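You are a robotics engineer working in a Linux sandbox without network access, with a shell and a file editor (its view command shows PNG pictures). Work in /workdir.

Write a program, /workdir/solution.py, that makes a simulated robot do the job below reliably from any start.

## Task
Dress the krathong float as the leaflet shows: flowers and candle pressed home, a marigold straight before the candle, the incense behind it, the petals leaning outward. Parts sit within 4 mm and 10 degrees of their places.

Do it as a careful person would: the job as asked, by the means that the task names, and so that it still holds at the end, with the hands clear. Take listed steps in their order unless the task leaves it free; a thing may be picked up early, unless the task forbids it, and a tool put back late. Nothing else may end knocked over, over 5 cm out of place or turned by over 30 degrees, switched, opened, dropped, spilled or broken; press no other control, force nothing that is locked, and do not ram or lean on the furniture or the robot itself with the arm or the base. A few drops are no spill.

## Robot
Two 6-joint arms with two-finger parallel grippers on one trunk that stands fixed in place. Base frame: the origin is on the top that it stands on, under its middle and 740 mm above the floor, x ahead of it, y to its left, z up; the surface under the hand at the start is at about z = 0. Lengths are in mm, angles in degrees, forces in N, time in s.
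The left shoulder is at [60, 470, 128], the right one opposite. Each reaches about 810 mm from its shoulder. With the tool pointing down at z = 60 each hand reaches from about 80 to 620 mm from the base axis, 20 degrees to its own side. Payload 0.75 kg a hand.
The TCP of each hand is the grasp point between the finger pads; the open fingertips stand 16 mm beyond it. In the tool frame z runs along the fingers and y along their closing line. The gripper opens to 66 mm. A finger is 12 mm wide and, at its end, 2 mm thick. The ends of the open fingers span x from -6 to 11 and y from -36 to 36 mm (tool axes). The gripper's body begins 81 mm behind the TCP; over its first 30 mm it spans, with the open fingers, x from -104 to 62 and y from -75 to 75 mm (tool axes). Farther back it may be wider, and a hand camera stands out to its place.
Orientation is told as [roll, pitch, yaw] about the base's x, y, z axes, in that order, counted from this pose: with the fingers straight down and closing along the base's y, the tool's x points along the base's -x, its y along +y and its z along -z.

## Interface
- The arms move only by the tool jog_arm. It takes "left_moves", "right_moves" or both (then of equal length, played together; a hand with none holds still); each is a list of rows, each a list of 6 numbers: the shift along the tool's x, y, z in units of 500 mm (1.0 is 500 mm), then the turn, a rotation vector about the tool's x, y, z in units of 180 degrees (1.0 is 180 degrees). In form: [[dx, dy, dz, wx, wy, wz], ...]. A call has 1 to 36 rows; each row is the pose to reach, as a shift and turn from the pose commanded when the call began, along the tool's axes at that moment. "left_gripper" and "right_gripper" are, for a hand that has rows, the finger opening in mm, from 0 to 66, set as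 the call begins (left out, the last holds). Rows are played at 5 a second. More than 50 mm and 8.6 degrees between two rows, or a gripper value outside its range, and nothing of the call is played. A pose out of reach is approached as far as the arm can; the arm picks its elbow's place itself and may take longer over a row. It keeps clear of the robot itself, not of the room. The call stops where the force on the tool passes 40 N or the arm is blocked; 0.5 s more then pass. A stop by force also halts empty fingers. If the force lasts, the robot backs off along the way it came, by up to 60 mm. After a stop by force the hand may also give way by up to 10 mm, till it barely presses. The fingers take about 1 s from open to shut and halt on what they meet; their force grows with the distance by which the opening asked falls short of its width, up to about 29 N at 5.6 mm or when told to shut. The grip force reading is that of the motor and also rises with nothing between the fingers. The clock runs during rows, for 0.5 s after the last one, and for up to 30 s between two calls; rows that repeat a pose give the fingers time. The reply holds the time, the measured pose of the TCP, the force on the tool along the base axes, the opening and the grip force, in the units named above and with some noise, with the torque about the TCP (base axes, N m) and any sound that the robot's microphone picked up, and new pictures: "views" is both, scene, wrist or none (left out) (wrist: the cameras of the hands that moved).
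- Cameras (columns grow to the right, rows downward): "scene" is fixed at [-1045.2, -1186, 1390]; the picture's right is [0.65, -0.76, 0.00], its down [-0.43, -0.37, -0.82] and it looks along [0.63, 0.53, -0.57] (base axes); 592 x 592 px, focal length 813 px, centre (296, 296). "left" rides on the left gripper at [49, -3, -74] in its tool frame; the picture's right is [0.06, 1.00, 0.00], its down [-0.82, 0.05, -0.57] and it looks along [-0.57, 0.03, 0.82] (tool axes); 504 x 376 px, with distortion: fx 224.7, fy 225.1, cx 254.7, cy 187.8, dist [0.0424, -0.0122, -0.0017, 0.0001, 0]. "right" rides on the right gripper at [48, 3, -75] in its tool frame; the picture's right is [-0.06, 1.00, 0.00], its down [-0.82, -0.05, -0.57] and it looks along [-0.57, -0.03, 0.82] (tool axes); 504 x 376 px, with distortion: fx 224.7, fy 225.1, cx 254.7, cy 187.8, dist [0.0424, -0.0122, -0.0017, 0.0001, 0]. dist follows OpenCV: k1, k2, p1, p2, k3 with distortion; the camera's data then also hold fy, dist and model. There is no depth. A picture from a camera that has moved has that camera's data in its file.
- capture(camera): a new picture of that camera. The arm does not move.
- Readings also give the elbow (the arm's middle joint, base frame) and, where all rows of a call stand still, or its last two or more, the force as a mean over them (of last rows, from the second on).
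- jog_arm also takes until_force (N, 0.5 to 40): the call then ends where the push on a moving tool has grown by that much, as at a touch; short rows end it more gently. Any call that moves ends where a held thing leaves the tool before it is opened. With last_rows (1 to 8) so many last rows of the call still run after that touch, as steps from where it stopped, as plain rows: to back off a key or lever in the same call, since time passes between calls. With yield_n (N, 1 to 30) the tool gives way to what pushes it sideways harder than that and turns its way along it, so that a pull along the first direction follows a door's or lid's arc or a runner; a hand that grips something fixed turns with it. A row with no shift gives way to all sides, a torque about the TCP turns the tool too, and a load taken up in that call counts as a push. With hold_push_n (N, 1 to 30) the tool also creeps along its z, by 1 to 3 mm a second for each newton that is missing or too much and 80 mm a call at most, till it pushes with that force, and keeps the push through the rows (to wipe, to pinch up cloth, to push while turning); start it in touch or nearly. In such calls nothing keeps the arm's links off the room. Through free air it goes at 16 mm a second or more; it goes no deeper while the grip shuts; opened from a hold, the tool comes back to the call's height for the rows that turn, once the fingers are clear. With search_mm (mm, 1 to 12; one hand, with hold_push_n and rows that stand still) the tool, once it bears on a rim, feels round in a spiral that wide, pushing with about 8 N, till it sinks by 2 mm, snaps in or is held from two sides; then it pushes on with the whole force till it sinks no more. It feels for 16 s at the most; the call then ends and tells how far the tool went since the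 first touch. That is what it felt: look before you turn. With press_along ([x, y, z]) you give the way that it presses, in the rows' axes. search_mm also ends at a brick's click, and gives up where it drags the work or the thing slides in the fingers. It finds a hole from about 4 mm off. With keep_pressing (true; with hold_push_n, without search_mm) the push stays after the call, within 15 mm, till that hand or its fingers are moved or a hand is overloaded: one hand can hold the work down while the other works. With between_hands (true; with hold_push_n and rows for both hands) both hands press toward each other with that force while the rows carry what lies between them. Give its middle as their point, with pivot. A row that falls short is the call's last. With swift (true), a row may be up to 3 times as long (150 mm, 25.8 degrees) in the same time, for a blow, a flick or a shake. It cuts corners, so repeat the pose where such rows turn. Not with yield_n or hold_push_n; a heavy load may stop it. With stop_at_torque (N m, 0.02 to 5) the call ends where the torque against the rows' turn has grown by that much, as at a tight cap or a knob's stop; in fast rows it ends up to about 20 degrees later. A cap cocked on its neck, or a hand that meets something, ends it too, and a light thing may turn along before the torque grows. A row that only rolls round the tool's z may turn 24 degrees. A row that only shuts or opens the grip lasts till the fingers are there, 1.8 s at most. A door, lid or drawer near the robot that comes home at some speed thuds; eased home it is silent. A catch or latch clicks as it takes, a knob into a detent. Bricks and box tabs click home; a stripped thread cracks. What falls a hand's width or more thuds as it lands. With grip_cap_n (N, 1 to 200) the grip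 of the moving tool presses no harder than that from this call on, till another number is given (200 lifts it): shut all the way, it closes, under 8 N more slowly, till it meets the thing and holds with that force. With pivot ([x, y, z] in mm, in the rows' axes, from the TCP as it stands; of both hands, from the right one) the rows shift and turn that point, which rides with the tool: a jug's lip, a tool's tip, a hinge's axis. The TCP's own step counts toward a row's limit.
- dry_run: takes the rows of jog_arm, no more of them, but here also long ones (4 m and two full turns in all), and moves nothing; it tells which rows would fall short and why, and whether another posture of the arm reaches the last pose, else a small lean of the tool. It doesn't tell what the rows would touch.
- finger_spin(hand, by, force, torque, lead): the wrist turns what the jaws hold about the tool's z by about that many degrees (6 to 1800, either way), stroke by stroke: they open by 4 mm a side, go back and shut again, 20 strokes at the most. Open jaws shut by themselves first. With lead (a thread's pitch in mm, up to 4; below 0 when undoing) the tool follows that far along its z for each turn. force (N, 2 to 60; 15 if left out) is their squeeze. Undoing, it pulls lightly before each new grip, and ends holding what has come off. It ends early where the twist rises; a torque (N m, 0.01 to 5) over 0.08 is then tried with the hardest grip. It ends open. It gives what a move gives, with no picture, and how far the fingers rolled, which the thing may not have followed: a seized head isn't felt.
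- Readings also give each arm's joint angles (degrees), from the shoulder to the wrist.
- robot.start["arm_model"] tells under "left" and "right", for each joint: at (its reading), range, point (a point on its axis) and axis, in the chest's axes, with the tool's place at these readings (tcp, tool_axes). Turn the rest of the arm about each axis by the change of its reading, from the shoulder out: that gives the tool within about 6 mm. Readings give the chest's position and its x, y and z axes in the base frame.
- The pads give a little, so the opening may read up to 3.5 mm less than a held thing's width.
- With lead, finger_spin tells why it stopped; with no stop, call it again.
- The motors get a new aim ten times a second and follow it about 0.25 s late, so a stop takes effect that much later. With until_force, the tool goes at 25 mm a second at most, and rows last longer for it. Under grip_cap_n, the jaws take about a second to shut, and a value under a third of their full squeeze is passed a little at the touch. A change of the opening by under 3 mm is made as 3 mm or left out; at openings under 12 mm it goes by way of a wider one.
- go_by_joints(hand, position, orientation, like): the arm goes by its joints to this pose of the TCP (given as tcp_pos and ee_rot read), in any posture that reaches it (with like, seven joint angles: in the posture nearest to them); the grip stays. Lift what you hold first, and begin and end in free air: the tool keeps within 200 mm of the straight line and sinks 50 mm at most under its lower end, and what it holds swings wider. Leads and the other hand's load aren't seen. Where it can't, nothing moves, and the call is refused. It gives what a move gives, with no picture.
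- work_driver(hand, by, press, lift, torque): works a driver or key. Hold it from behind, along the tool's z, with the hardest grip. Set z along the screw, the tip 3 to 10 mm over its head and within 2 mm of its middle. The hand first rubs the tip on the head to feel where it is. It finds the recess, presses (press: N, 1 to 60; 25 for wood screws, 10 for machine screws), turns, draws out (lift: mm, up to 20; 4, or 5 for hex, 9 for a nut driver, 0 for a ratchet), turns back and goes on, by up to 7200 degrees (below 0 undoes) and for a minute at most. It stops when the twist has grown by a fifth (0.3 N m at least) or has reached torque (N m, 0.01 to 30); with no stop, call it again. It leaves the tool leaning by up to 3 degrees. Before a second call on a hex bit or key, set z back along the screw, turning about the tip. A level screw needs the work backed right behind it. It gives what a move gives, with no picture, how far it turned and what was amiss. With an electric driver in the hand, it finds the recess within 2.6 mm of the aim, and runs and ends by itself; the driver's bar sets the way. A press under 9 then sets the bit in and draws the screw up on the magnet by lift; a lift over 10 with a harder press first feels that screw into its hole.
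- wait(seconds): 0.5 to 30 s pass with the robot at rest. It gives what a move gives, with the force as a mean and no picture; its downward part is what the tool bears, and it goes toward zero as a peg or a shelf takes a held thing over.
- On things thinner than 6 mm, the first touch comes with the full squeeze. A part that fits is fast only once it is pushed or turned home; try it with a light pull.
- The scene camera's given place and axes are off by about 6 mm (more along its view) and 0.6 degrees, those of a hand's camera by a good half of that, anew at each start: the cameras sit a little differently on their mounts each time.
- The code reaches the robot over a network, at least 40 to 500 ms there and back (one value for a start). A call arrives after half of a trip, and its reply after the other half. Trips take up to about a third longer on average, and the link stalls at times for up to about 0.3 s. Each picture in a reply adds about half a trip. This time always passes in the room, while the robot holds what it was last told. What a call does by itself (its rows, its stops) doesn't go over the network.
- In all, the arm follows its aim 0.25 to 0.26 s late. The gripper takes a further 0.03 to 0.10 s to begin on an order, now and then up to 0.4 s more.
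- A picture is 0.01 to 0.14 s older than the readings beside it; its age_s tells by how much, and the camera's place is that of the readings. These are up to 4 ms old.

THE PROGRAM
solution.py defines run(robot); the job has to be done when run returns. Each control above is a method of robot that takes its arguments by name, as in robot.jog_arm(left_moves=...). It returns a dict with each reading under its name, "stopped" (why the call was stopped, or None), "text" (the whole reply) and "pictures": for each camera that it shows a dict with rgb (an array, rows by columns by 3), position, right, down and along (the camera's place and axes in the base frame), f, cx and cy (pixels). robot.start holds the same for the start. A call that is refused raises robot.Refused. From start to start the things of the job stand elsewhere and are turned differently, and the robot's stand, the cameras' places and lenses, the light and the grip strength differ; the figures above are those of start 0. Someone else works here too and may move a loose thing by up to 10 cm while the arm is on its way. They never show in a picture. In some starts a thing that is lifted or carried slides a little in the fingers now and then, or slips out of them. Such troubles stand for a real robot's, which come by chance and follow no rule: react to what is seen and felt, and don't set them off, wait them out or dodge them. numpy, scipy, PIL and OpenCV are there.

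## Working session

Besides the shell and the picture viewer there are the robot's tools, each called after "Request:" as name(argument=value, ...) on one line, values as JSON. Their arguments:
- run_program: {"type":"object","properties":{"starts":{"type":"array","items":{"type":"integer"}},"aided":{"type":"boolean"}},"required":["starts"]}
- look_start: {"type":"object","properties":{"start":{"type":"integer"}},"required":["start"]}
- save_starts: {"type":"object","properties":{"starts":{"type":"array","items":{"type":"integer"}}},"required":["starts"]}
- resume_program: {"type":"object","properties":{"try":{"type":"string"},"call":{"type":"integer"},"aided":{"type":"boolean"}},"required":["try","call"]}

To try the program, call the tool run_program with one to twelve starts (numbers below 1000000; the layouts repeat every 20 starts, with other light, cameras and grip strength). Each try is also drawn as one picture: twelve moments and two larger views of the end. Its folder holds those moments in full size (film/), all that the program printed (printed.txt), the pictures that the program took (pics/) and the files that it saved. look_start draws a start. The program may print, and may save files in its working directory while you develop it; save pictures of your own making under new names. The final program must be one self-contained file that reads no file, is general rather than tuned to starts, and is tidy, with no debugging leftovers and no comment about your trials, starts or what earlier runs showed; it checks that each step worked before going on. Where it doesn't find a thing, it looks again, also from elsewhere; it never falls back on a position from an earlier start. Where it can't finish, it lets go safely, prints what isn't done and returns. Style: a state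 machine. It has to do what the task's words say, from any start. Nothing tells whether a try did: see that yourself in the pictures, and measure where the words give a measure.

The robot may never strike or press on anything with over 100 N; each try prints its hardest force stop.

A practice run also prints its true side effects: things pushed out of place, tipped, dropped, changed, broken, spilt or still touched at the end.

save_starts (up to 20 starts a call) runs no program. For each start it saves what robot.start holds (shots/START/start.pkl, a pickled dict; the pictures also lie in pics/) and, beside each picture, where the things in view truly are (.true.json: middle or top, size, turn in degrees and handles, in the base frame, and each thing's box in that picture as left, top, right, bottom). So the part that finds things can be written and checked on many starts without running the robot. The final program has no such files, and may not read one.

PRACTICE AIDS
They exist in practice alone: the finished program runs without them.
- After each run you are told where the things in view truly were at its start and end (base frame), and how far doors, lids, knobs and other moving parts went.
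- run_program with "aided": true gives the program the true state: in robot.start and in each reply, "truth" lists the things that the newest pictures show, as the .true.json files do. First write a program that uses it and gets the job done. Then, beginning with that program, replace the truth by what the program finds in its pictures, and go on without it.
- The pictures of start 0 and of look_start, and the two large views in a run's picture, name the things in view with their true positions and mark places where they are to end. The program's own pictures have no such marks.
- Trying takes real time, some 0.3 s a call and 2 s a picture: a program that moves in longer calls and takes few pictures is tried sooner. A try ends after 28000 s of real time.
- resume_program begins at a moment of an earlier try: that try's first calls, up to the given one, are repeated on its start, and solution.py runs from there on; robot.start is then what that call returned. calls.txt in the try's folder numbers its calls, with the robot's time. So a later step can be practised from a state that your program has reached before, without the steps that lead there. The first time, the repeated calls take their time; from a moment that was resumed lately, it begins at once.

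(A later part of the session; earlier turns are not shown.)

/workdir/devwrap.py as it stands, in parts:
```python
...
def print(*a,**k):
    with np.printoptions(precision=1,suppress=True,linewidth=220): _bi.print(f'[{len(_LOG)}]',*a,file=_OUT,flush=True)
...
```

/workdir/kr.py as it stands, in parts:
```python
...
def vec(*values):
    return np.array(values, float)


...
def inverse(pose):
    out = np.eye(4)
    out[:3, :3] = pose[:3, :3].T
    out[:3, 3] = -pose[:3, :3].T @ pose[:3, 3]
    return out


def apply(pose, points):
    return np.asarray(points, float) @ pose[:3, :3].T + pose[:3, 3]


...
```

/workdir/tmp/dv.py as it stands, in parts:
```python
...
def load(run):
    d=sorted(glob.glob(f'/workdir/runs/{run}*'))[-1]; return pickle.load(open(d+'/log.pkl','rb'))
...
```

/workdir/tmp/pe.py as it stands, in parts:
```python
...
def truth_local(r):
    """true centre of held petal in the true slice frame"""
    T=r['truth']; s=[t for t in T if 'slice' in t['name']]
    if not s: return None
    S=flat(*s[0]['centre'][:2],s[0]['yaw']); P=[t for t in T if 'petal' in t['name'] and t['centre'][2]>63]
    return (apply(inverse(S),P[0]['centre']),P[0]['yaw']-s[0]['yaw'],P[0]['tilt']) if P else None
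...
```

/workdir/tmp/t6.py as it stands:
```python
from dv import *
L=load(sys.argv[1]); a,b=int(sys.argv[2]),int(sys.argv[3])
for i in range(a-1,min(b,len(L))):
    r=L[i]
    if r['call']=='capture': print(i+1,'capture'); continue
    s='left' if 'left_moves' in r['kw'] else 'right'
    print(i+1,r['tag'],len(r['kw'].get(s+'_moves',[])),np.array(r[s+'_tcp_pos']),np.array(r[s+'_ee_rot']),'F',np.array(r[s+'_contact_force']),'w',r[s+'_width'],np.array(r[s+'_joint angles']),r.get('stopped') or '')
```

```bash
cd /workdir; grep -n "" runs/036_start14/notes.txt | awk -F'[][]' '$2>=489' | cut -c1-200 | head -70; cd tmp; python t6.py 036_start14 486 500 | cut -c1-230
```

```text
807:[489] agree 244 16 17 32 0 1 0
808:[489] slice [267.3 108.7] 107.6 trim [ 0.3 -0.1  0.1] n 289 doubt [0.65, 0.7, 0.79, 0.31, 0.29, 0.43]
809:[489] beyond 0.0
810:[489] after True 0.7
811:[489] == choose
812:[489] == pick
813:[489] petal pick cost 0.86 [188.8 340.9   8. ] [ -74.4  -18.7  146.8   25.5   68.3 -163. ] 61.58
814:[491] agree 110 110 0 135 140
815:[491] petal rack [285.5 359.8] -17.4 trim [1.8 0.2 0.3] n 135 doubt [0.44, 1.55, 0.76, 0.39, 0.18, 0.24]
816:[491] moved [ 1.2  1.7  0.  -0.   0.  -0.2] shown 0.99
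817:[494] creep [ 3.6  0.8 -1.4] left over [-0.7  0.9 -0. ]
818:[495] width 4.7 [ 0.5 -0.7 -0.1  2.   0.2 -0.9]
819:[495] == draw_out
820:[496] == carry
821:[496] place cost 0.15 seat 14 [-71.3  39.3  59.9  -0.3 108.4 156.1]
822:[496] TROUBLE there is no clear way for the left hand
823:[496] == recover
824:[500] agree 130 15 15 19 0 1 0
825:[500] slice [267.2 107.8] 107.6 trim [ 0.1  0.1 -0. ] n 164 doubt [1.88, 1.8, 1.57, 0.51, 0.56, 0.69]
826:[500] == carry
827:[500] place cost 0.16 seat 14 [-71.4  39.5  59.6  -0.3 108.5 156.1]
828:[500] TROUBLE there is no clear way for the left hand
829:[500] == recover
830:[503] agree 129 15 15 20 0 1 0
831:[503] slice [267.2 107.9] 107.6 trim [ 0.1  0.1 -0. ] n 164 doubt [1.25, 1.08, 0.65, 0.22, 0.23, 0.69]
832:[503] == carry
833:[503] place cost 0.16 seat 14 [-71.4  39.4  59.6  -0.3 108.5 156.1]
834:[503] TROUBLE there is no clear way for the left hand
835:[503] == recover
836:[506] agree 133 16 15 19 0 1 0
837:[506] slice [267.4 107.5] 107.6 trim [ 0.1  0.1 -0. ] n 168 doubt [1.16, 0.97, 0.55, 0.19, 0.2, 0.67]
838:[506] == carry
839:[506] place cost 0.17 seat 14 [-71.4  39.5  59.4  -0.3 108.6 156.1]
840:[506] TROUBLE there is no clear way for the left hand
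841:[506] == recover
842:[509] agree 133 17 17 21 0 1 0
843:[509] slice [267.1 107.8] 107.5 trim [ 0.1  0.1 -0. ] n 171 doubt [1.17, 0.98, 0.55, 0.19, 0.2, 0.65]
844:[509] == carry
845:[509] place cost 0.16 seat 14 [-71.4  39.4  59.6  -0.3 108.5 156.2]
846:[509] TROUBLE there is no clear way for the left hand
847:[509] == recover
848:[512] agree 137 16 16 19 0 1 0
849:[512] slice [267.4 107.7] 107.6 trim [ 0.1  0.1 -0. ] n 172 doubt [1.1, 0.85, 0.44, 0.15, 0.16, 0.67]
850:[512] == carry
851:[512] place cost 0.17 seat 14 [-71.3  39.5  59.5  -0.3 108.6 156.1]
852:[512] TROUBLE there is no clear way for the left hand
853:[512] == recover
854:[515] agree 134 16 16 20 0 1 0
855:[515] slice [267.  107.7] 107.6 trim [ 0.1  0.1 -0. ] n 170 doubt [1.07, 0.79, 0.37, 0.13, 0.13, 0.68]
856:[515] == carry
857:[515] place cost 0.17 seat 14 [-71.4  39.5  59.6  -0.3 108.5 156.1]
858:[515] TROUBLE there is no clear way for the left hand
859:[515] == recover
860:[518] agree 142 17 17 22 0 1 0
861:[518] slice [267.3 107.8] 107.7 trim [ 0.2  0.1 -0. ] n 181 doubt [1.11, 0.86, 0.45, 0.15, 0.16, 0.64]
862:[518] == carry
863:[518] place cost 0.17 seat 14 [-71.3  39.5  59.5  -0.3 108.6 156.1]
864:[518] TROUBLE there is no clear way for the left hand
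865:[518] == recover
866:[521] agree 144 16 16 19 0 1 0
867:[521] slice [267.2 107.5] 107.6 trim [ 0.1  0.1 -0. ] n 178 doubt [1.11, 0.86, 0.44, 0.15, 0.16, 0.68]
868:[521] == carry
869:[521] place cost 0.17 seat 14 [-71.4  39.5  59.5  -0.3 108.6 156.1]
870:[521] TROUBLE there is no clear way for the left hand
871:[521] == give_up
872:[521] GIVEUP petal
873:[526] Not done: 2 x petal not set in the slice.
486 bear<relax<release 2 [326.8  51.   80.3] [13.7 -1.7 37.8] F [ 1.7 -2.3 -0.9] w 5.0 [57.6 42.5  0.  54.2 -0.3 97.1 95.6] 
487 grip<release 2 [327.4  50.3  79.9] [13.4 -1.7 37.8] F [ 5.1 -7.6 -0.1] w 26.0 [57.6 42.4  0.  54.3 -0.3 96.7 95.6] 
488 go<inspect 5 [331.6  43.8 125.9] [13.4 -1.7 37.8] F [-6.8 10.8 -3.1] w 26.0 [ 57.6  44.5   0.   41.8  -0.3 107.3  95.6] 
489 capture
490 travel<pick 15 [170.2 362.4 122.3] [-15.3 -26.4  77.5] F [ 0.9 -0.4  2.4] w 28.8 [ 77.5 -27.9   0.  142.8 -25.   83.6 158.3] 
491 capture
492 go<pick 2 [175.7 356.2 109.4] [-15.4 -26.2  77.1] F [-1.6 -0.8  2. ] w 28.8 [ 76.3 -25.3   0.  143.6 -25.8  79.6 158.5] 
493 go<pick 3 [182.3 354.8  83. ] [-15.4 -26.2  77.1] F [-1.4 -0.6  2.2] w 28.8 [ 74.5 -20.9   0.  146.3 -27.2  72.6 160.4] 
494 creep<pick 12 [185.1 352.3  73. ] [-14.7 -28.2  75.6] F [0.3 1.4 0.7] w 28.8 [ 74.6 -17.3   0.  146.3 -28.2  71.  160.5] 
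495 grip<pick 2 [184.9 352.5  72.9] [-14.6 -28.3  75.6] F [-0.9  2.1  2.2] w 4.7 [ 74.6 -17.2   0.  146.3 -28.2  71.  160.6] 
496 go<draw_out 5 [184.4 352.5 107.6] [-14.8 -27.7  75.9] F [ 0.1  0.8 -3.9] w 4.7 [ 74.5 -22.8   0.  142.6 -26.9  78.6 156.5] 
497 bear<relax<recover 2 [184.4 352.4 109. ] [-15.  -27.3  76. ] F [ 1.1 -2.2 -0.5] w 4.7 [ 74.5 -23.2   0.  142.5 -26.9  78.7 156.4] 
498 go<recover 5 [183.2 354.4 155.2] [-15.3 -26.7  76.6] F [ 0.5  0.1 -3.8] w 4.7 [ 74.5 -28.5   0.  136.5 -26.1  88.4 151.9] 
499 travel<look_at<find 25 [237.8 178.5 208.2] [  2.2  -7.2 -63. ] F [-3.6  3.6 -2.1] w 4.7 [ 59.7  -7.9   0.  103.1  -1.9  77.6  -2.9] 
500 capture
```

View /workdir/runs/036_start14/film.png

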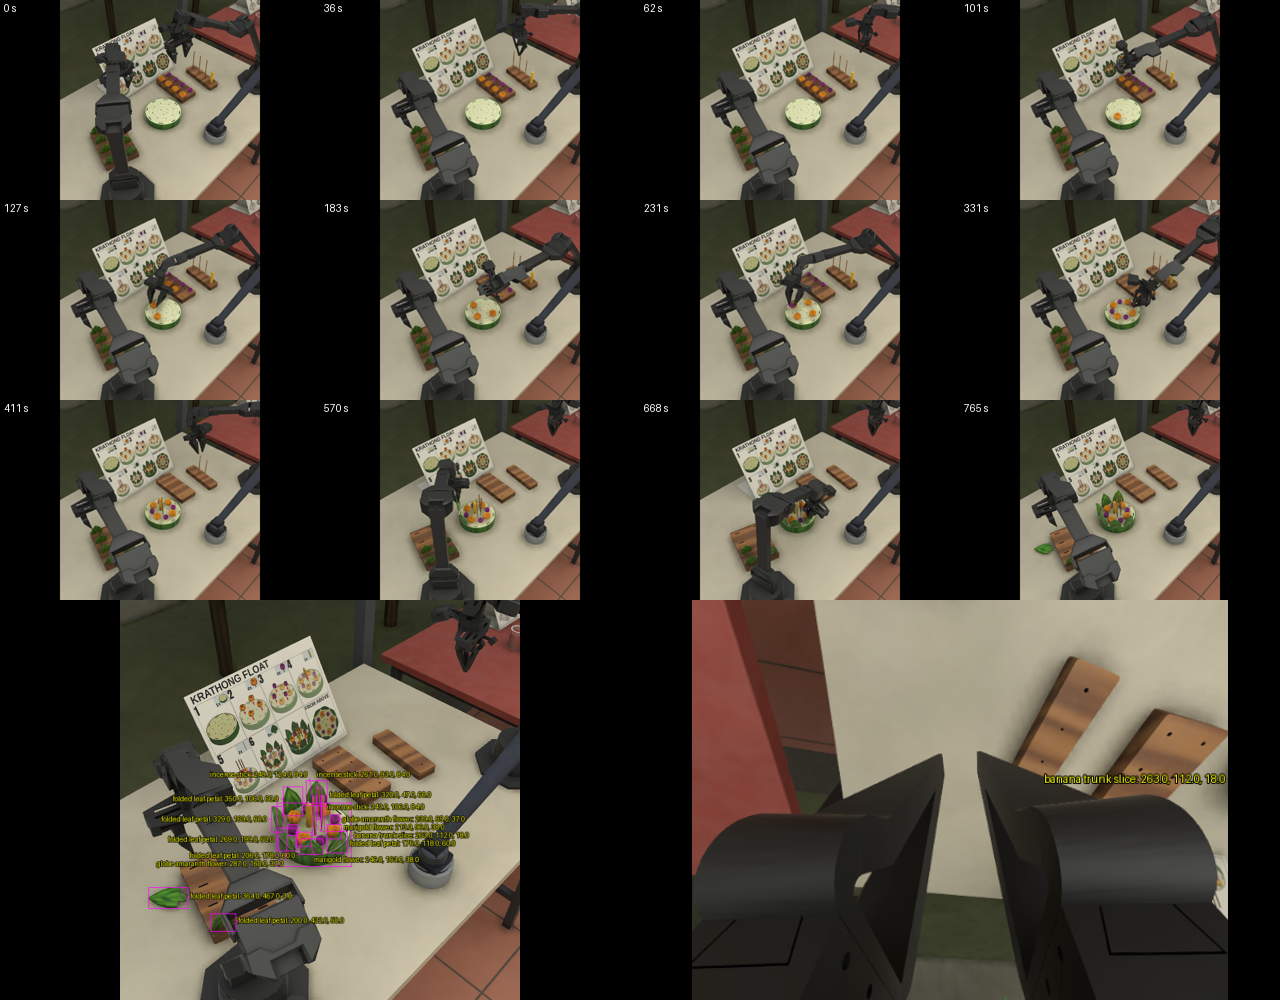

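```bash
cd /workdir; cat tmp/fake.py; grep -n "" runs/036_start15/notes.txt | awk -F'[][]' '$2>=470' | grep -v "agree\|slice \[\|creep" | cut -c1-170 | head -130
```

```text
# planner check without pictures: python fake.py [starts]
from dv import *
import kr,time,itertools,traceback
T=pickle.load(open('/workdir/tmp/truth.pkl','rb'))
def layout(s):
    out={}
    t=[x for x in T[s] if 'slice' in x['name']][0]; out['slice']=flat(*t['centre'][:2],t['yaw'])
    for R,names in zip(make_racks(),(('marigold','amaranth'),('incense',),('petal',))):
        ts=[(n,x) for x in T[s] for n in names if n in x['name'] and x['tilt']<20]
        if not ts: out[R.name]=out['flower rack']@shift(30,-150,0); continue
        yaw=np.median([x['yaw'] for n,x in ts])+90; best=None
        for p in R.parts:
            if p.kind.name!=ts[0][0]: continue
            c=vec(0,0,42) if p.kind.name!='petal' else vec(7,0,42)
            F=flat(0,0,yaw); F[:2,3]=np.array(ts[0][1]['centre'][:2])-apply(F@p.local,c)[:2]
            e=sum(min(length(apply(F@q.local,c)[:2]-x['centre'][:2]) for q in R.parts if q.kind.name==n) for n,x in ts)+abs(F[0,3]-330)*.01
            if best is None or e<best[0]: best=(e,F)
        out[R.name]=best[1]
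    return out
class Robot:
    class Refused(Exception): pass
    def __init__(s,n): s.start=pickle.load(open(f'/workdir/shots/{n}/start.pkl','rb')); s.rep=dict(s.start); s.rows=0; s.calls=0; s.pics=0
    def jog_arm(s,**kw):
        side='left' if 'left_moves' in kw else 'right'; h=s.job.hands[side]; r=np.array(kw[side+'_moves'][-1]); s.rows+=len(kw[side+'_moves'])+3; s.calls+=1
        P=h.command@shift(r[:3]*500)@rot(r[3:]*180); fr=sys._getframe(1); names=[]
        while fr: names.append(fr.f_code.co_name); fr=fr.f_back
        q=h.joints
        for r in np.array(kw[side+'_moves']): d=h.solve(h.command@shift(r[:3]*500)@rot(r[3:]*180))-q; q=q+np.sign(d)*np.maximum(np.abs(d)-PLAY,0)
        if 'bear' in names: q=h.solve(sys._getframe(names.index('bear')+1).f_locals['path'][-1])
        P=h.forward(q); R=dict(s.rep); R[side+'_tcp_pos']=P[:3,3]; R[side+'_ee_rot']=Rotation.from_matrix((P@rot_y(180))[:3,:3]).as_euler('xyz',degrees=True)
        R[side+'_joint angles']=np.insert(q*h.signs,2,0); R['stopped']=None; R['text']='heard: snap' if 'sink' in names and 'bear' in names else ''
        g=kw.get(side+'_gripper')
        if g is not None: R[side+'_width']=g if g>0 else np.mean(s.job.kind.widths)
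        s.rep=R; return R
class V:
    def __init__(s,h): s.read=h.read; s.pose=h.pose@h.mount; h.robot.pics+=1
    def paint(s,w): pass
def one(n,verbose):
    lay=layout(n); rb=Robot(n); job=rb.job=Job(rb); log=[]
    kr.note=lambda *a: log.append(a)
    Hand.look=lambda h: V(h); Hand.find_fingers=Hand.calibrate=lambda *a: None; kr.table_colour=lambda v:1
    def track(t,h,v,*a):
        if t.pose is None: t.pose=lay[t.name]
        return True
    Thing.track=track; Thing.candidates=lambda t,v:[lay[t.name]]
    Part.track_in_hand=lambda *a,**k: True; Part.shown=lambda *a:1.
    if 'patch' in globals(): patch(job)
    t=time.time(); err=''
    try: job.run()
    except Exception as e: err=traceback.format_exc() if not isinstance(e,Trouble) else str(e)
    if verbose:
        for a in log:
            if a[0] not in('creep','==','off','after','moved','sunk','press','width'): print(*a)
    pk=[a[2] for a in log if len(a)>1 and isinstance(a[1],str) and a[1]=='pick cost']; pl=[a[1] for a in log if a[0]=='place cost']; st=[(a[1][:2].astype(int).tolist(),round(float(a[3]),1)) for a in log if a[0]=='station']
    err+=str([str(a[1]) for a in log if a[0]=='TROUBLE'][:2])+str([int(a[-1]) for a in log if a[0]=='incense' and len(a)>4])
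    f=lambda x:[round(float(max(x[a:b],default=-1)),1) for a,b in((0,4),(4,8),(8,9),(9,12),(12,20))]
    print(n,st,'pick',f(pk),'place',f(pl),f'{time.time()-t:.0f}s sim{rb.rows/5:.0f} pics{rb.pics}',err)
if __name__=='__main__':
    a=[int(x) for x in sys.argv[1:]] or range(20)
    for n in a: one(n,len(a)==1)
769:[471] == inspect
772:[473] beyond 0.07
773:[473] after True 0.37
774:[473] == choose
775:[473] == pick
776:[473] petal pick cost 0.05 [209.  320.9   8. ] [-59.8 -24.7 147.6  15.6  52.7  14.8] 61.18
778:[475] petal rack [291.5 375.2] 6.1 trim [ 0.8 -0.1 -0. ] n 105 doubt [0.58, 1.21, 1.42, 0.42, 0.36, 0.25]
779:[475] moved [ 1.8  0.4  0.  -0.   0.  -0.4] shown 0.97
781:[478] width 4.9 [ 1.6 -0.6 -2.6  2.5  0.3 -1.4]
782:[478] == draw_out
783:[479] == carry
784:[479] place cost 0.0 seat 16 [-59.4  37.8  59.3  -3.9  92.8 -99.9]
787:[481] in hand [-0.1 -0.3  0.2  0.2 -0.  -0.1] 19 24 [ 0.  0. -0.]
788:[481] off [-4.  -2.7 22.2] turn [ 1.3  1.1 -1.5]
789:[481] == align
792:[483] in hand [-0.2 -0.4  0.3  0.2  0.1 -0.2] 31 31 [ 0.1 -0.   0. ]
793:[483] off [-0.   0.9 16. ] turn [-0.1  0.1 -0. ]
798:[486] in hand [-0.3 -0.4  0.3  0.3  0.1 -0.2] 30 30 [ 0.  0. -0.]
799:[486] off [-0.4  1.1  3.2] turn [0.8 0.6 0.1]
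800:[486] == enter
802:[487] probe [ 0.6 -0.4 -0.9] [-0.2 -0.2  2.5]
803:[488] probe [ 0.3  0.2 -4.3] [-0.4  1.9  0.8]
804:[488] entered [ 0.3  0.2 -4.3] [-0.4  1.9  0.8]
805:[488] == sink
806:[489] sunk -14.46 [ 4.8 -8.2  0.6] 4.9
807:[490] sunk -18.23 [  5.2 -10.7   5.5] 4.9
808:[491] sunk -18.3 [ 5.3 -8.9  7.9] 4.9
809:[491] == press
810:[491] == release
811:[493] == inspect
814:[495] beyond 0.11
815:[495] after True 0.59
816:[495] == choose
817:[495] == pick
818:[495] petal pick cost 0.11 [258.9 417.    8. ] [-23.  -31.4 151.9   8.8  48.   55.7] 61.18
820:[497] petal rack [290.6 374.7] 6.1 trim [1.2 0.1 0.4] n 86 doubt [0.59, 0.74, 0.83, 0.29, 0.31, 0.44]
821:[497] moved [-0.9 -0.5  0.  -0.  -0.   0. ] shown 1.0
823:[500] width 5.1 [-0.6 -0.7 -1.4  2.   2.3 -1.2]
824:[500] == draw_out
825:[501] == carry
826:[501] place cost 0.0 seat 14 [-78.2  23.6  83.1   8.4  80.1 -31. ]
829:[503] in hand [-0.1 -2.4 -5.   3.5 -0.1 -0.1] 24 30 [0.3 0. ]
830:[503] off [ 3.3  4.  16. ] turn [-0.9 -2.8 -1. ]
831:[503] == align
834:[505] in hand [-0.1 -2.7 -4.7  3.7  0.1 -0.1] 30 30 [0.4 0. ]
835:[505] off [ 0.6 -0.4 16.1] turn [-0.3 -0.5  0.1]
840:[508] in hand [-0.1 -2.7 -4.7  3.8  0.2 -0.1] 30 30 [0.3 0. ]
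841:[508] off [-0.7  0.1  5.1] turn [ 1.1 -0.   0.1]
842:[508] == enter
844:[509] probe [-0.  -1.3  4.4] [-0.6  2.9  9.8]
845:[510] probe [ 1.  -2.5  3.5] [-0.9  3.6 11.4]
846:[510] entered [ 1.  -2.5  3.5] [-0.9  3.6 11.4]
847:[510] == back_off
848:[510] BLOCKED
849:[512] == align
852:[514] in hand [-0.3 -2.  -0.5 -5.7  0.1 -0.3] 29 30 [-9.7  0.1]
853:[514] off [-6.   6.7 17.6] turn [4.5 3.6 0.6]
858:[517] in hand [-0.3 -1.9 -1.2 -5.7  0.2 -0.2] 28 30 [-10.4   0.1]
859:[517] off [0.3 1.4 2.2] turn [4.4 2.4 0.1]
860:[517] == enter
862:[518] probe [-0.4 -0.3  0.7] [-1.3  0.1  5.8]
863:[519] probe [ 0.4 -0.3 -4.9] [-1.1 -0.4  4.2]
864:[519] entered [ 0.4 -0.3 -4.9] [-1.1 -0.4  4.2]
865:[519] == sink
866:[520] sunk -8.24 [ 0.3 -0.8  1.8] 4.9
867:[521] sunk -8.63 [ 1.4 -5.8  9.7] 4.9
868:[521] == back_off
869:[521] BLOCKED
870:[523] == align
873:[525] in hand [ 0.7  0.6 -0.1  0.3 -0.8  0.8] 30 30 [-0.8  0. ]
874:[525] off [ 0.4 -2.  16.7] turn [-0.9  0.3  0.7]
879:[528] in hand [ 0.6  0.8  0.2  0.1 -0.7  0.8] 30 30 [-0.1  0. ]
880:[528] off [ 0.4 -0.4  9.2] turn [0.6 0.3 0.5]
881:[528] == enter
883:[529] probe [ 0.9 -4.3  6.5] [-0.9  4.  16.3]
884:[530] probe [-0.2 -1.2 -7.2] [ 0.3 -0.3  3.8]
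885:[530] entered [-0.2 -1.2 -7.2] [ 0.3 -0.3  3.8]
886:[530] == sink
887:[531] sunk -7.72 [-1.6  2.   4.4] 5.1
888:[532] sunk -8.02 [-1.1  1.7  7.2] 4.9
889:[532] == back_off
890:[532] BLOCKED
891:[534] == carry
892:[534] place cost 0.01 seat 14 [-78.5  24.1  83.4   9.6  78.1 -31.2]
895:[536] in hand [ 0.8 -0.5 -2.9  1.5 -0.5  0.9] 30 30 [0.1 0. ]
896:[536] off [ 2.2 -2.3 30.9] turn [-1.6 -0.8  1. ]
897:[536] == align
900:[538] in hand [ 0.8 -0.4 -3.1  1.2 -0.5  0.9] 30 30 [0.5 0. ]
901:[538] off [ 0.5  0.2 14.5] turn [-0.1 -0.1  0.2]
906:[541] in hand [ 0.6 -0.5 -3.   1.  -0.3  0.6] 25 29 [0.1 0. ]
907:[541] off [-0.2 -0.   9.8] turn [ 0.7  0.1 -0.2]
908:[541] == enter
910:[542] probe [ 1.3 -4.1  6.9] [-1.   2.4 16.8]
911:[543] probe [ 2.3 -4.3  6. ] [-0.8  4.1 17.4]
912:[543] entered [ 2.3 -4.3  6. ] [-0.8  4.1 17.4]
913:[543] == back_off
914:[543] BLOCKED
915:[545] == align
918:[547] in hand [-0.3  1.3  5.2 -6.1  0.3 -0.4] 30 30 [-0.3  0. ]
919:[547] off [-5.   3.4 23.4] turn [4.6 3.7 0.4]
924:[550] in hand [-0.3  1.   5.1 -6.3  0.4 -0.4] 30 30 [-0.2  0. ]
925:[550] off [-0.5 -0.4  5.7] turn [5.6 3.1 0.2]
926:[550] == enter
928:[551] probe [ 0.1 -0.2 -4.6] [-1.6  5.6  1.6]
929:[551] entered [ 0.1 -0.2 -4.6] [-1.6  5.6  1.6]
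930:[551] == sink
931:[552] sunk -5.82 [ 0.3 -4.   9.8] 5.1
932:[552] == back_off
933:[552] BLOCKED
934:[554] == align
937:[556] in hand [ 0.6  0.  -2.8  2.6 -0.4  0.7] 27 30 [0.1 0. ]
938:[556] off [-0.3 -1.2 14.2] turn [-2.5 -1.3 -0. ]
943:[559] in hand [ 0.2 -0.5 -3.7  2.9 -0.   0.2] 24 28 [0.7 0. ]
944:[559] off [ 0.7 -0.6  6.7] turn [-1.7 -1.7 -0.4]
945:[559] == enter
947:[560] probe [ 2.8 -5.2  5.6] [-1.5  5.1 12.2]
948:[561] probe [ 4.1 -7.1  5. ] [-0.5  3.6 14.1]
949:[561] entered [ 4.1 -7.1  5. ] [-0.5  3.6 14.1]
950:[561] == back_off
951:[561] BLOCKED
952:[563] == carry
953:[563] place cost 0.0 seat 14 [-79.   22.2  84.9  10.8  76.4 -31.2]
956:[565] in hand [-0.1  1.1  6.  -6.9  0.3 -0.2] 30 30 [-0.3  0. ]
957:[565] off [-5.7  4.8 39.7] turn [5.3 4.1 0.7]
958:[565] == align
961:[567] in hand [-0.2  0.7  5.7 -7.2  0.2 -0.2] 30 30 [-0.3  0.1]
962:[567] off [ 1.  -0.8 16.6] turn [0.4 0.5 0.4]
967:[570] in hand [-0.2  0.7  5.7 -7.2  0.2 -0.2] 29 30 [-0.3  0.1]
968:[570] off [-0.  -0.7  5.1] turn [1.3 0.8 0.4]
969:[570] == enter
```

```bash
cd /workdir/tmp; cat pv2.py; cat pe.py; cat ih3.py; cat dv.py
```

```text
from dv import *
ims=[]; Ls={}
for a in sys.argv[1:]:
    run,n=a.split(':'); run=run.replace('_','_start'); L=Ls.setdefault(run,None) or load(run); Ls[run]=L; r=L[int(n)-1]; v=getview(r); F=v.pose@inverse(r['mount'])@r['gripped']
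    P=[(v.project(apply(F@BLADE,[[x,y*w,z] for x in(-3.5,3.5) for y in (-1,1) for z,w in ((0,26),(20,26),(67,1))])),(255,0,0))]
    im=show(v,P,2.8,crop=(226,110,276,325),gamma=.7); cv2.putText(im,a[-8:],(2,14),0,.5,(0,255,255),1); ims.append(im)
montage(ims,11)
from dv import *
def truth_local(r):
    """true centre of held petal in the true slice frame"""
    T=r['truth']; s=[t for t in T if 'slice' in t['name']]
    if not s: return None
    S=flat(*s[0]['centre'][:2],s[0]['yaw']); P=[t for t in T if 'petal' in t['name'] and t['centre'][2]>63]
    return (apply(inverse(S),P[0]['centre']),P[0]['yaw']-s[0]['yaw'],P[0]['tilt']) if P else None
if __name__=='__main__':
  for run in sys.argv[1:]:
    L=load(run); rows={}; key=None
    for i,r in enumerate(L):
        if r['tag'].startswith('grip<pick'): key=i+1
        if 'part' in r and r['part'][0]=='petal' and r['tag'].startswith('sight') and 'align' in r['tag']:
            t=truth_local(r)
            if t is None: continue
            H=r['view']@inverse(r['mount']); F=inverse(r['things'][0])@H@r['part'][1]
            e=F[:3,:3].T@(t[0]-apply(F,vec(7,0,42))); cam=np.sign(apply(inverse(r['part'][1]),r['mount'][:3,3])[1])
            rows.setdefault(key,[]).append([e[0],e[1]*cam,e[2],t[2],wrap(t[1]-heading(F[:,0])-90)])
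    for k,v in rows.items(): v=np.array(v); print(run,k,len(v),'first',v[:2].mean(0),'all',v.mean(0))
from ih2 import *
import kr_old, kr
groups=[]; last=None
for name,v,p,r in views(sys.argv[1:]):
    key=name.split(':')[0]
    if 'carry' in r['tag'] and (last is None or last[0]!=key or r['filled']!=last[1]): groups.append((name,p.gripped.copy(),[]))
    last=(key,r['filled'])
    g=groups[-1]; res=[]
    for M in (kr_old,kr):
        q=M.Petal('petal',p.holder,g[1].copy()); q.gripped=g[1]; ok=q.track_in_hand(v)
        res.append((inverse(g[1])@q.local)[1:3,3] if ok else vec(np.nan,np.nan))
    g[2].append(res)
so=[];sn=[]
for name,_,res in groups:
    a=np.array(res); o,n=a[:,0],a[:,1]
    if len(a)<2: continue
    sp=lambda x: np.nanmax(np.linalg.norm(x-np.nanmedian(x,0),axis=1)) if np.isfinite(x).any() else 9
    so.append(sp(o)); sn.append(sp(n))
    if sp(n)>1.2 or np.isnan(n).any() or length(np.nanmedian(o,0)-np.nanmedian(n,0))>1.2: print(name,'old',round(sp(o),1),np.nanmedian(o,0),'new',' '.join(f'{x[0]:.1f},{x[1]:.1f}' for x in n[:10]))
print(len(so),np.percentile(so,[50,80,90,95]),np.percentile(sn,[50,80,90,95]))
import sys,pickle,glob,numpy as np
sys.path.insert(0,'/workdir')
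from kr import *
np.set_printoptions(precision=1,suppress=True,linewidth=220)
def load(run):
    d=sorted(glob.glob(f'/workdir/runs/{run}*'))[-1]; return pickle.load(open(d+'/log.pkl','rb'))
def getview(r):
    p=list(r['pictures'].values())[0]; v=View(p,r['view'].copy(),r['white']); return v
def topdown(v,F,hx,hy,sc=2.5):
    a,b=np.meshgrid(np.arange(-hx,hx,1/sc),np.arange(hy,-hy,-1/sc)); X=apply(F,np.stack([a,b,0*a],-1))
    return np.clip(cv2.remap(v.raw,v.project(X).astype(np.float32),None,cv2.INTER_CUBIC),0,255).astype(np.uint8)[...,::-1].copy()
def show(v,pts=(),sc=2,col=(0,255,255),crop=None,gamma=1):
    im=cv2.resize((255*np.clip(v.raw/255,0,1)**gamma).astype(np.uint8)[...,::-1].copy(),None,fx=sc,fy=sc,interpolation=cv2.INTER_CUBIC)
    for P,c in pts:
        for p in np.reshape(P,(-1,2)):
            if np.abs(p).max()<5000: cv2.circle(im,tuple(np.round(((p+.5)*sc-.5)*16).astype(int).tolist()),12,c,-1,cv2.LINE_AA,4)
    im=im[::-1,::-1]
    if crop: im=im[int(crop[1]*sc):int(crop[3]*sc),int(crop[0]*sc):int(crop[2]*sc)]
    return im.copy()
def montage(ims,cols,name='/workdir/tmp/a.jpg'):
    h=max(i.shape[0] for i in ims); w=max(i.shape[1] for i in ims)
    M=np.zeros((h*((len(ims)+cols-1)//cols),w*cols,3),np.uint8)
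    for k,i in enumerate(ims): M[k//cols*h:k//cols*h+i.shape[0],k%cols*w:k%cols*w+i.shape[1]]=i
    cv2.imwrite(name,M); print(M.shape)
```

```bash
cd /workdir; cat src/c_vision.py
```

```text
# ---------------------------------------------------------------- pictures

def ramp(value, zero, one):
    return np.clip((value - zero) / (one - zero), 0.0, 1.0)


def sample(image, pixels):
    """The image's values at any array of pixel positions."""
    pixels = np.asarray(pixels, np.float32)
    count = pixels.size // 2
    grid = np.zeros((count // 64 + 1, 64, 2), np.float32)
    grid.reshape(-1, 2)[:count] = pixels.reshape(-1, 2)
    values = cv2.remap(image, grid, None, cv2.INTER_LINEAR).reshape((-1,) + image.shape[2:])
    return values[:count].reshape(pixels.shape[:-1] + image.shape[2:])


class View:
    """An undistorted picture, its colours relative to the table's, and the camera's pose."""

    def __init__(self, picture, pose, white):
        self.pose, self.focal = pose, picture["f"]
        self.centre = vec(picture["cx"], picture["cy"]) - 0.5
        lens = np.array([[self.focal, 0, self.centre[0]], [0, picture["fy"], self.centre[1]], [0, 0, 1]])
        self.matrix = lens.copy()
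        self.matrix[1, 1] = self.focal
        self.size = vec(*picture["rgb"].shape[1::-1])
        maps = cv2.initUndistortRectifyMap(lens, np.asarray(picture["dist"], float), None, self.matrix,
                                           picture["rgb"].shape[1::-1], cv2.CV_32FC1)
        self.raw = cv2.remap(picture["rgb"].astype(np.float32), *maps, cv2.INTER_LINEAR)
        self.cover = []     # bodies close before the camera: the fingers and what they hold
        self.paint(white)

    def paint(self, white):
        self.rgb = self.raw / np.float32(white)
        self.masks, self.marks = {}, None
        red, green, blue = np.moveaxis(cv2.GaussianBlur(self.rgb, (0, 0), 0.7) + 0.015, 2, 0)
        self.bright = np.maximum(np.maximum(red, green), blue)
        self.red, self.blue = np.log(red / green), np.log(blue / green)

    def mask(self, colour):
        """How surely each pixel has this colour, from 0 to 1."""
        if colour not in self.masks:
            self.masks[colour] = np.minimum.reduce(COLOURS[colour](self)).astype(np.float32)
        return self.masks[colour]

    def project(self, points):
        local = apply(inverse(self.pose), points)
        return local[..., :2] / np.maximum(local[..., 2:], 1.0) * self.focal + self.centre

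    def shows(self, pixels, border=4):
        return ((pixels > border) & (pixels < self.size - 1 - border)).all(axis=-1)

    def rays(self, pixels):
        slopes = (np.asarray(pixels, float) - self.centre) / self.focal
        return np.concatenate([slopes, np.ones_like(slopes[..., :1])], -1) @ self.pose[:3, :3].T

    def on_level(self, pixels, height):
        rays = self.rays(pixels)
        return self.pose[:3, 3] + rays * (height - self.pose[2, 3]) / np.minimum(rays[..., 2:], -1e-3)

    def share(self, colour, points):
        """How much of the colour shows at each point."""
        return sample(self.mask(colour), self.project(points))

    def free_of(self, bodies):
        """A mask of what neither these convex bodies nor the hand hide."""
        free = 1 - cv2.morphologyEx(self.mask("black"), cv2.MORPH_OPEN, np.ones((15, 15), np.uint8))
        for body in self.cover + bodies:
            pixels = self.project(body)
            if np.abs(pixels).max() < 5000:
                cv2.fillConvexPoly(free, cv2.convexHull(np.round(pixels).astype(np.int32)), 0.0)
        return cv2.erode(free, np.ones((5, 5), np.uint8))

    def in_sight(self, points, free):
        pixels = self.project(points)
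        return self.shows(pixels, 10) & (sample(free, pixels) > 0.5)

    def spots(self):
        """Centres and areas of small dark marks on a lighter ground."""
        if self.marks is not None:
            return self.marks
        grey = self.rgb[..., :2].mean(axis=2)
        ground = cv2.morphologyEx(grey, cv2.MORPH_CLOSE, np.ones((15, 15), np.uint8))
        dark = (grey < 0.6 * ground).astype(np.uint8)
        faint = (grey < 0.82 * ground) & (cv2.dilate(dark, np.ones((11, 11), np.uint8)) == 0)
        count, labels, boxes, _ = cv2.connectedComponentsWithStats(dark | faint)
        found = []
        for label, (x, y, width, height, area) in enumerate(boxes[1:count], 1):
            if not (2 < area < 1200 and self.shows(vec(x, y)) and self.shows(vec(x + width, y + height))):
                continue
            window = np.s_[y - 3:y + height + 3, x - 3:x + width + 3]
            core = (labels[window] == label).astype(np.uint8)
            near = cv2.dilate(core, np.ones((5, 5), np.uint8)) > 0
            around = grey[window][(cv2.dilate(core, np.ones((7, 7), np.uint8)) > 0) & ~near]
            level = np.median(around) + 1e-3
            weight = ramp(grey[window], 0.85 * level, 0.15 * level) * near
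            if level > 0.25 and np.percentile(around, 5) > 0.55 * level and weight.sum() > 0.08 * area:
                rows, columns = np.mgrid[window]
                found.append([(weight * columns).sum() / weight.sum(), (weight * rows).sum() / weight.sum(),
                              weight.sum()])
        self.marks = np.array(found).reshape(-1, 3)
        return self.marks


COLOURS = {
    "black": lambda v: [ramp(v.bright, 0.62, 0.48), ramp(np.abs(v.red), 0.42, 0.28),
                        ramp(np.abs(v.blue), 0.55, 0.4)],
    "cloth": lambda v: [ramp(v.bright, 0.5, 0.65), ramp(np.abs(v.red), 0.16, 0.08), ramp(np.abs(v.blue), 0.2, 0.1)],
    "cream": lambda v: [ramp(v.bright, 0.85, 1.1), ramp(v.red, -0.01, -0.035), ramp(v.blue, 0.09, 0.03)],
    "pale": lambda v: [ramp(v.rgb[..., 0], 0.4, 0.55), ramp(v.red, -0.22, -0.12), ramp(v.red, 0.14, 0.06)],
    "wood": lambda v: [ramp(v.red, 0.1, 0.24), ramp(v.blue, 0.0, -0.08), ramp(v.blue, -0.85, -0.65)],
    "orange": lambda v: [ramp(v.red, 0.3, 0.4), ramp(v.blue, -0.55, -0.85)],
    "yellow": lambda v: [ramp(v.red, 0.45, 0.35), ramp(v.red, 0.0, 0.1), ramp(v.blue, -0.5, -0.8)],
    "purple": lambda v: [ramp(v.red, 0.2, 0.4), ramp(v.blue, 0.2, 0.5)],
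    "red": lambda v: [ramp(v.red, 0.5, 0.9), ramp(v.blue, 0.5, 0.3), ramp(v.blue, -0.45, -0.25)],
    "green": lambda v: [ramp(v.red, -0.02, -0.18), ramp(v.blue + v.red, -0.35, -0.55)],
    "other": lambda v: [1 - v.mask("green")],
}


def silhouette(view, corners, spacing=4.0):
    """Points along the outline of a convex body, with the outward normals in the picture."""
    pixels = view.project(corners)
    order = cv2.convexHull(pixels.astype(np.float32), returnPoints=False).ravel()
    sides = pixels[np.roll(order, -1)] - pixels[order]
    spans = np.linalg.norm(sides, axis=1) + 1e-9
    ends = np.cumsum(spans)
    along = np.linspace(0, ends[-1], int(np.clip(ends[-1] / spacing, 12, 400)), endpoint=False) + 0.5
    side = np.minimum(np.searchsorted(ends, along), len(order) - 1)
    part = (1 - (ends[side] - along) / spans[side])[:, None]
    points = corners[order[side]] * (1 - part) + corners[np.roll(order, -1)[side]] * part
    return points, sides[side][:, ::-1] * vec(1, -1) / spans[side, None]


def trace(view, points, normals, colour, reach, ground=None):
    """Where the colour ends across an expected outline: rows of point, normal and found pixel."""
    shown = view.shows(view.project(points))
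    points, normals, pixels = points[shown], normals[shown], view.project(points[shown])
    steps = np.arange(-reach - 3.0, reach + 3.1, 0.5)
    lines = pixels[:, None] + normals[:, None] * steps[:, None]
    inside = sample(view.mask(colour), lines) > 0.5
    ends = inside[:, 6:-7] & ~inside[:, 7:-6] & inside[:, 3:-10] & ~inside[:, 11:-2]
    at = np.where(ends, np.abs(steps[6:-7] + 0.25), np.inf).argmin(axis=1)
    rows = np.arange(len(points))
    window = lines[rows[:, None], at[:, None] + np.arange(14)]
    colours = sample(view.rgb, window)
    inner, outer = colours[:, 1:4].mean(axis=1), colours[:, -4:-1].mean(axis=1)
    contrast = ((inner - outer) ** 2).sum(axis=1) + 1e-9
    filled = np.einsum("nkc,nc->nk", colours[:, 3:11] - outer[:, None], inner - outer) / contrast[:, None]
    found = window[:, 3] + normals * (0.5 * np.clip(filled, 0, 1).sum(axis=1, keepdims=True) - 0.25)
    beyond = window[:, -1]
    free = sample(view.mask(ground), beyond) > 0.5 if ground else sample(view.mask("black"), beyond) < 0.5
    good = ends[rows, at] & free & view.shows(found, 10) & (contrast > 0.002)
    return np.c_[points, normals, found, np.ones(len(points))][good]


def trace_shade(view, points, normals, reach, hues):
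    """Like trace, where pale ground meets a darker mark whose red lies between two bounds."""
    steps = np.arange(-reach - 3.0, reach + 3.1, 0.5)
    lines = view.project(points)[:, None] + normals[:, None] * steps[:, None]
    level, hue = sample(view.rgb[..., 0].copy(), lines), sample(view.red, lines)[:, 9:-3]
    fall = level[:, :-4] - level[:, 4:]
    before, here, after = fall[:, 3:-5], fall[:, 4:-4], fall[:, 5:-3]
    edges = ((here >= before) & (here > after) & (level[:, 8:-4] < 0.78 * level[:, 1:-11])
             & (sample(view.mask("pale"), lines)[:, 1:-11] > 0.5) & (hue > hues[0]) & (hue < hues[1]))
    at = (np.arange(len(points)), np.where(edges, np.abs(steps[6:-6]), np.inf).argmin(axis=1))
    finer = 0.25 * (after[at] - before[at]) / np.maximum(2 * here[at] - before[at] - after[at], 1e-6)
    found = lines[:, 6:-6][at] + normals * finer[:, None]
    return np.c_[points, normals, found, np.ones(len(points))][edges[at]]


def trace_rise(view, points, normal, reach):
    """Like trace, where the picture gets brighter most steeply along one direction."""
    steps = np.arange(-reach - 2.0, reach + 2.1, 0.5)
    pixels = view.project(points)
    level = sample(view.rgb[..., 0] + view.rgb[..., 2], pixels[:, None] + normal * steps[:, None])
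    rise = np.maximum(level[:, 4:] - level[:, :-4], 0)
    share = (rise / (level[:, 4:] + level[:, :-4] + 0.1))[:, 1:-1]
    weights = rise ** 2 * (np.abs(np.arange(rise.shape[1]) - 1 - share.argmax(axis=1)[:, None]) <= 4) + 1e-12
    found = pixels + normal * (weights @ steps[2:-2] / weights.sum(axis=1))[:, None]
    return np.c_[points, np.tile(normal, (len(points), 1)), found, np.ones(len(points))][share.max(axis=1) > 0.08]


def colour_steps(view, pixel, along, before, beyond):
    """Where the colour changes abruptly along a direction: rows of distance from a pixel and strength over 1."""
    steps = np.arange(-before - 2.5, beyond + 2.6, 0.5)
    band = pixel + steps[:, None, None] * along + np.arange(-2.5, 3)[:, None] * along[::-1] * vec(1, -1)
    colours = cv2.GaussianBlur(sample(view.rgb, band).mean(axis=1), (1, 7), 1.0)
    change = np.linalg.norm(colours[4:] - colours[:-4], axis=1)
    strength = 10 * change / (np.linalg.norm(colours[2:-2], axis=1) + 0.15)
    found = []
    for k in range(3, len(change) - 3):
        if strength[k] > 1 and change[k - 3:k + 4].argmax() == 3:
            finer = 0.25 * (change[k + 1] - change[k - 1]) / (2 * change[k] - change[k - 1] - change[k + 1])
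            found.append((steps[k + 2] + finer, strength[k]))
    return found


def trace_pin(view, pose, start, radius, channels):
    """Follow a thin pin from this far above its point to where it ends; return that pixel."""
    point, shaft = view.project(apply(pose, [[0, 0, 0], [0, 0, start]]))
    span, along = length(point - shaft), unit(point - shaft)
    across = along[::-1] * vec(1, -1)
    steps, sides = np.arange(0, span + 36, 0.5), np.arange(-20, 20.1, 0.5)
    pixels = shaft + steps[:, None, None] * along + sides[:, None] * across
    strip = cv2.GaussianBlur(sample(view.rgb, pixels) @ np.float32(channels), (0, 0), 1.0)
    gap = int(2 * radius * view.focal / length(pose[:3, 3] - view.pose[:3, 3])) + 5
    beside = np.stack([np.roll(strip, gap, axis=1), np.roll(strip, -gap, axis=1)])
    ridge, step_up = strip - beside.max(axis=0), strip - beside.min(axis=0)
    lines = np.array([first + slope * steps for first in np.arange(-6, 6.1, 0.25)
                      for slope in np.arange(-0.16, 0.17, 0.02)])
    cells = np.stack(np.broadcast_arrays(2 * (lines - sides[0]), 2 * steps), -1)
    on_shaft = steps < max(0.8 * span, 6)
    best = np.maximum(sample(ridge, cells[:, on_shaft]), 0).sum(axis=1).argmax()
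    if np.percentile(sample(ridge, cells[best, on_shaft]), 70) < 0.12:
        return None
    heights = sample(step_up, cells[best])
    level = np.median(heights[on_shaft])
    end = int((heights < 0.5 * level).argmax())
    at_hole = end >= 10 and sum(channels) < 0 and heights[end - 8:end].max() > 1.45 * level
    if end < 10 or at_hole or not view.shows(pixels[end, 40], 12):
        return None
    return shaft + (steps[end] - 0.25) * along + lines[best, end - 6] * across


def weighted(rows, weight):
    rows[:, 7] = weight
    return rows


def pin_down(points, pixels, weight):
    """Rows like those of trace for points that were found in both directions."""
    return np.vstack([np.c_[points, np.tile(normal, (len(points), 1)), pixels, np.full(len(points), weight)]
                      for normal in np.eye(2)])


class Fit:
    """A body's pose, moved from a guess until its features lie where the picture shows them.

    match(pose, reach) gives the rows of trace; spread tells how far the guess may be off
    (a shift along and a turn about the axes of frame).
    """

    def __init__(self, view, guess, match, spread, reaches, frame):
        self.change, self.pose = np.zeros(6), guess
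        prior = np.diag(1 / np.square(spread))
        for reach in reaches:
            self.rows = rows = match(self.pose, reach)
            body = apply(inverse(self.pose), rows[:, :3])
            for softness in (reach, reach / 2, reach / 4, reach / 4):
                points = apply(self.pose, body)
                pixels = view.project(points)
                self.misses = ((rows[:, 5:7] - pixels) * rows[:, 3:5]).sum(axis=1)
                slant = -((pixels - view.centre) * rows[:, 3:5]).sum(axis=1)
                depth = apply(inverse(view.pose), points)[:, 2:]
                push = np.c_[rows[:, 3:5] * view.focal, slant] / depth @ view.pose[:3, :3].T @ frame[:3, :3]
                lever = apply(inverse(frame), points) - self.change[:3]
                slopes = np.c_[push, np.radians(np.cross(lever, push))]
                weights = rows[:, 7] / (1 + (self.misses / max(softness, 0.6)) ** 2)
                self.information = slopes.T @ (slopes * weights[:, None]) + prior
                self.change += np.linalg.solve(self.information,
                                               slopes.T @ (weights * self.misses) - prior @ self.change)
                self.pose = frame @ shift(self.change[:3]) @ rot(self.change[3:]) @ inverse(frame) @ guess
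        self.count = int((np.abs(self.misses) < 1.2).sum())
        self.doubt = np.sqrt(np.diag(np.linalg.inv(self.information)))
```

```bash
cd /workdir/tmp; python pv2.py 036_15:481 036_15:503 036_15:505 036_15:508 036_15:514 036_15:525 036_15:528 036_15:536 036_15:547 036_15:556 036_15:567; cat > q1.py <<'E'
from pe import *
L=load('036_start15')
for i,r in enumerate(L):
    if i>495 and 'part' in r and r['tag'].startswith('sight'):
        t=truth_local(r)
        if t is None: continue
        H=r['view']@inverse(r['mount']); F=inverse(r['things'][0])@H@r['part'][1]
        e=F[:3,:3].T@(t[0]-apply(F,vec(7,0,42))); cam=np.sign(apply(inverse(r['part'][1]),r['mount'][:3,3])[1])
        T=[x for x in r['truth'] if 'petal' in x['name'] and x['centre'][2]>63][0]
        G=inverse(r['things'][0])@H@r['gripped']; g=G[:3,:3].T@(t[0]-apply(G,vec(7,0,42)))
        print(i+1,'prev est err',e,'vs gripped',g,'tilt',round(t[2],1),'est tilt',round(np.degrees(np.arccos(F[2,2])),1), 'gripped tilt',round(np.degrees(np.arccos(G[2,2])),1),cam, [k for k in T if k not in('name','centre','yaw','tilt')] if i<504 else '')
E
python q1.py
```

```text
(601, 1540, 3)
503 prev est err [ -3.9  -1.7 -11. ] vs gripped [ -3.9  -1.7 -11. ] tilt 2 est tilt 1.7 gripped tilt 1.7 -1.0 ['size', 'foot_top_z']
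505 prev est err [-2.1  0.7 -5.9] vs gripped [ -3.1  -0.2 -10.8] tilt 4 est tilt 0.3 gripped tilt 3.1 -1.0 
508 prev est err [-2.6  0.2 -6.1] vs gripped [ -3.6  -0.6 -10.8] tilt 6 est tilt 1.0 gripped tilt 4.5 -1.0 
514 prev est err [-2.3 -0.9 -2.2] vs gripped [-2.3 -0.9 -2.2] tilt 9 est tilt 0.1 gripped tilt 0.1 -1.0 
517 prev est err [-2.3  3.7 -2. ] vs gripped [-2.7 -1.1 -2.2] tilt 8 est tilt 5.1 gripped tilt 1.0 -1.0 
525 prev est err [-0.6  3.2 -9.1] vs gripped [-0.6  3.2 -9.1] tilt 6 est tilt 0.0 gripped tilt 0.0 -1.0 
528 prev est err [-1.8  2.1 -8.9] vs gripped [-0.6  2.8 -9.2] tilt 6 est tilt 0.4 gripped tilt 1.2 -1.0 
536 prev est err [ -1.5   4.  -12. ] vs gripped [ -1.5   4.  -12. ] tilt 5 est tilt 0.1 gripped tilt 0.1 -1.0 
538 prev est err [-1.8  3.7 -9.6] vs gripped [ -1.3   3.9 -12.7] tilt 6 est tilt 0.3 gripped tilt 1.4 -1.0 
541 prev est err [-2.6  2.6 -9.6] vs gripped [ -2.2   2.7 -12.9] tilt 7 est tilt 0.4 gripped tilt 1.8 -1.0 
547 prev est err [-1.4  2.4 -1.1] vs gripped [-1.4  2.4 -1.1] tilt 12 est tilt 0.2 gripped tilt 0.2 -1.0 
550 prev est err [-2.   3.8 -6.1] vs gripped [-1.5  2.1 -0.5] tilt 12 est tilt 6.1 gripped tilt 0.8 -1.0 
556 prev est err [ -1.8   4.6 -10.4] vs gripped [ -1.8   4.6 -10.4] tilt 4 est tilt 0.2 gripped tilt 0.2 -1.0 
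559 prev est err [-2.4  3.4 -7.6] vs gripped [ -2.1   4.3 -10.6] tilt 5 est tilt 2.2 gripped tilt 0.6 -1.0 
565 prev est err [-1.6  1.9 -0.5] vs gripped [-1.6  1.9 -0.5] tilt 15 est tilt 0.1 gripped tilt 0.1 -1.0 
567 prev est err [-1.7  4.4 -7. ] vs gripped [-0.8  2.2 -0.6] tilt 9 est tilt 0.3 gripped tilt 6.5 -1.0 
570 prev est err [-1.5  4.2 -6.9] vs gripped [-0.7  2.1 -0.8] tilt 10 est tilt 1.5 gripped tilt 5.6 -1.0 
577 prev est err [-1.9  4.4 -9.8] vs gripped [-1.9  4.4 -9.8] tilt 8 est tilt 0.1 gripped tilt 0.1 -1.0 
580 prev est err [-1.5  4.2 -7.1] vs gripped [-1.5  4.2 -9.4] tilt 9 est tilt 0.3 gripped tilt 0.9 -1.0 
587 prev est err [ -0.6   7.  -10.8] vs gripped [ -0.6   7.  -10.8] tilt 6 est tilt 0.1 gripped tilt 0.1 -1.0 
589 prev est err [-1.7  4.3 -7.6] vs gripped [ -1.8   5.1 -10.6] tilt 7 est tilt 0.9 gripped tilt 1.4 -1.0 
596 prev est err [ -2.4   5.4 -15.1] vs gripped [ -2.4   5.4 -15.1] tilt 7 est tilt 0.2 gripped tilt 0.2 -1.0 
598 prev est err [ -1.7   4.6 -10.2] vs gripped [ -2.2   4.5 -16. ] tilt 9 est tilt 0.1 gripped tilt 2.7 -1.0 
601 prev est err [ -1.4   5.2 -10.3] vs gripped [ -1.8   5.1 -16.2] tilt 10 est tilt 1.0 gripped tilt 3.5 -1.0 
607 prev est err [ -2.7   6.6 -10.3] vs gripped [ -2.7   6.6 -10.3] tilt 8 est tilt 0.2 gripped tilt 0.2 -1.0 
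610 prev est err [-1.9  4.6 -9.8] vs gripped [ -1.8   5.1 -10.3] tilt 10 est tilt 1.2 gripped tilt 1.5 -1.0 
616 prev est err [ -2.1   4.  -10.2] vs gripped [ -2.1   4.  -10.2] tilt 8 est tilt 0.4 gripped tilt 0.4 -1.0 
619 prev est err [-2.9  3.3 -9.2] vs gripped [ -3.2   3.5 -10.5] tilt 9 est tilt 0.8 gripped tilt 0.6 -1.0 
625 prev est err [-1.1  1.8 -0.9] vs gripped [-1.1  1.8 -0.9] tilt 15 est tilt 1.1 gripped tilt 1.1 -1.0 
627 prev est err [-1.3  4.3 -7. ] vs gripped [-0.9  2.6 -0.6] tilt 9 est tilt 1.8 gripped tilt 6.0 -1.0 
630 prev est err [-1.4  3.6 -7.1] vs gripped [-1.   2.  -0.8] tilt 10 est tilt 3.0 gripped tilt 5.1 -1.0 
637 prev est err [-2.   5.3 -9.5] vs gripped [-2.   5.3 -9.5] tilt 8 est tilt 4.1 gripped tilt 4.1 -1.0 
640 prev est err [-2.   5.2 -8. ] vs gripped [-1.9  4.8 -9.5] tilt 9 est tilt 7.1 gripped tilt 4.2 -1.0 
647 prev est err [-2.3  1.8 -9. ] vs gripped [-2.3  1.8 -9. ] tilt 7 est tilt 10.7 gripped tilt 10.7 -1.0 
650 prev est err [ -2.    6.  -10.2] vs gripped [-1.   3.2 -6.6] tilt 11 est tilt 18.9 gripped tilt 11.0 -1.0 
656 prev est err [1.5 8.3 4.7] vs gripped [1.5 8.3 4.7] tilt 14 est tilt 28.3 gripped tilt 28.3 -1.0 
658 prev est err [1.9 5.1 1.9] vs gripped [1.2 7.2 4.8] tilt 13 est tilt 46.3 gripped tilt 27.9 -1.0 
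661 prev est err [ 1.  -0.9  0.3] vs gripped [ 4.1  5.5 18.9] tilt 10 est tilt 65.2 gripped tilt 28.3 -1.0 
```

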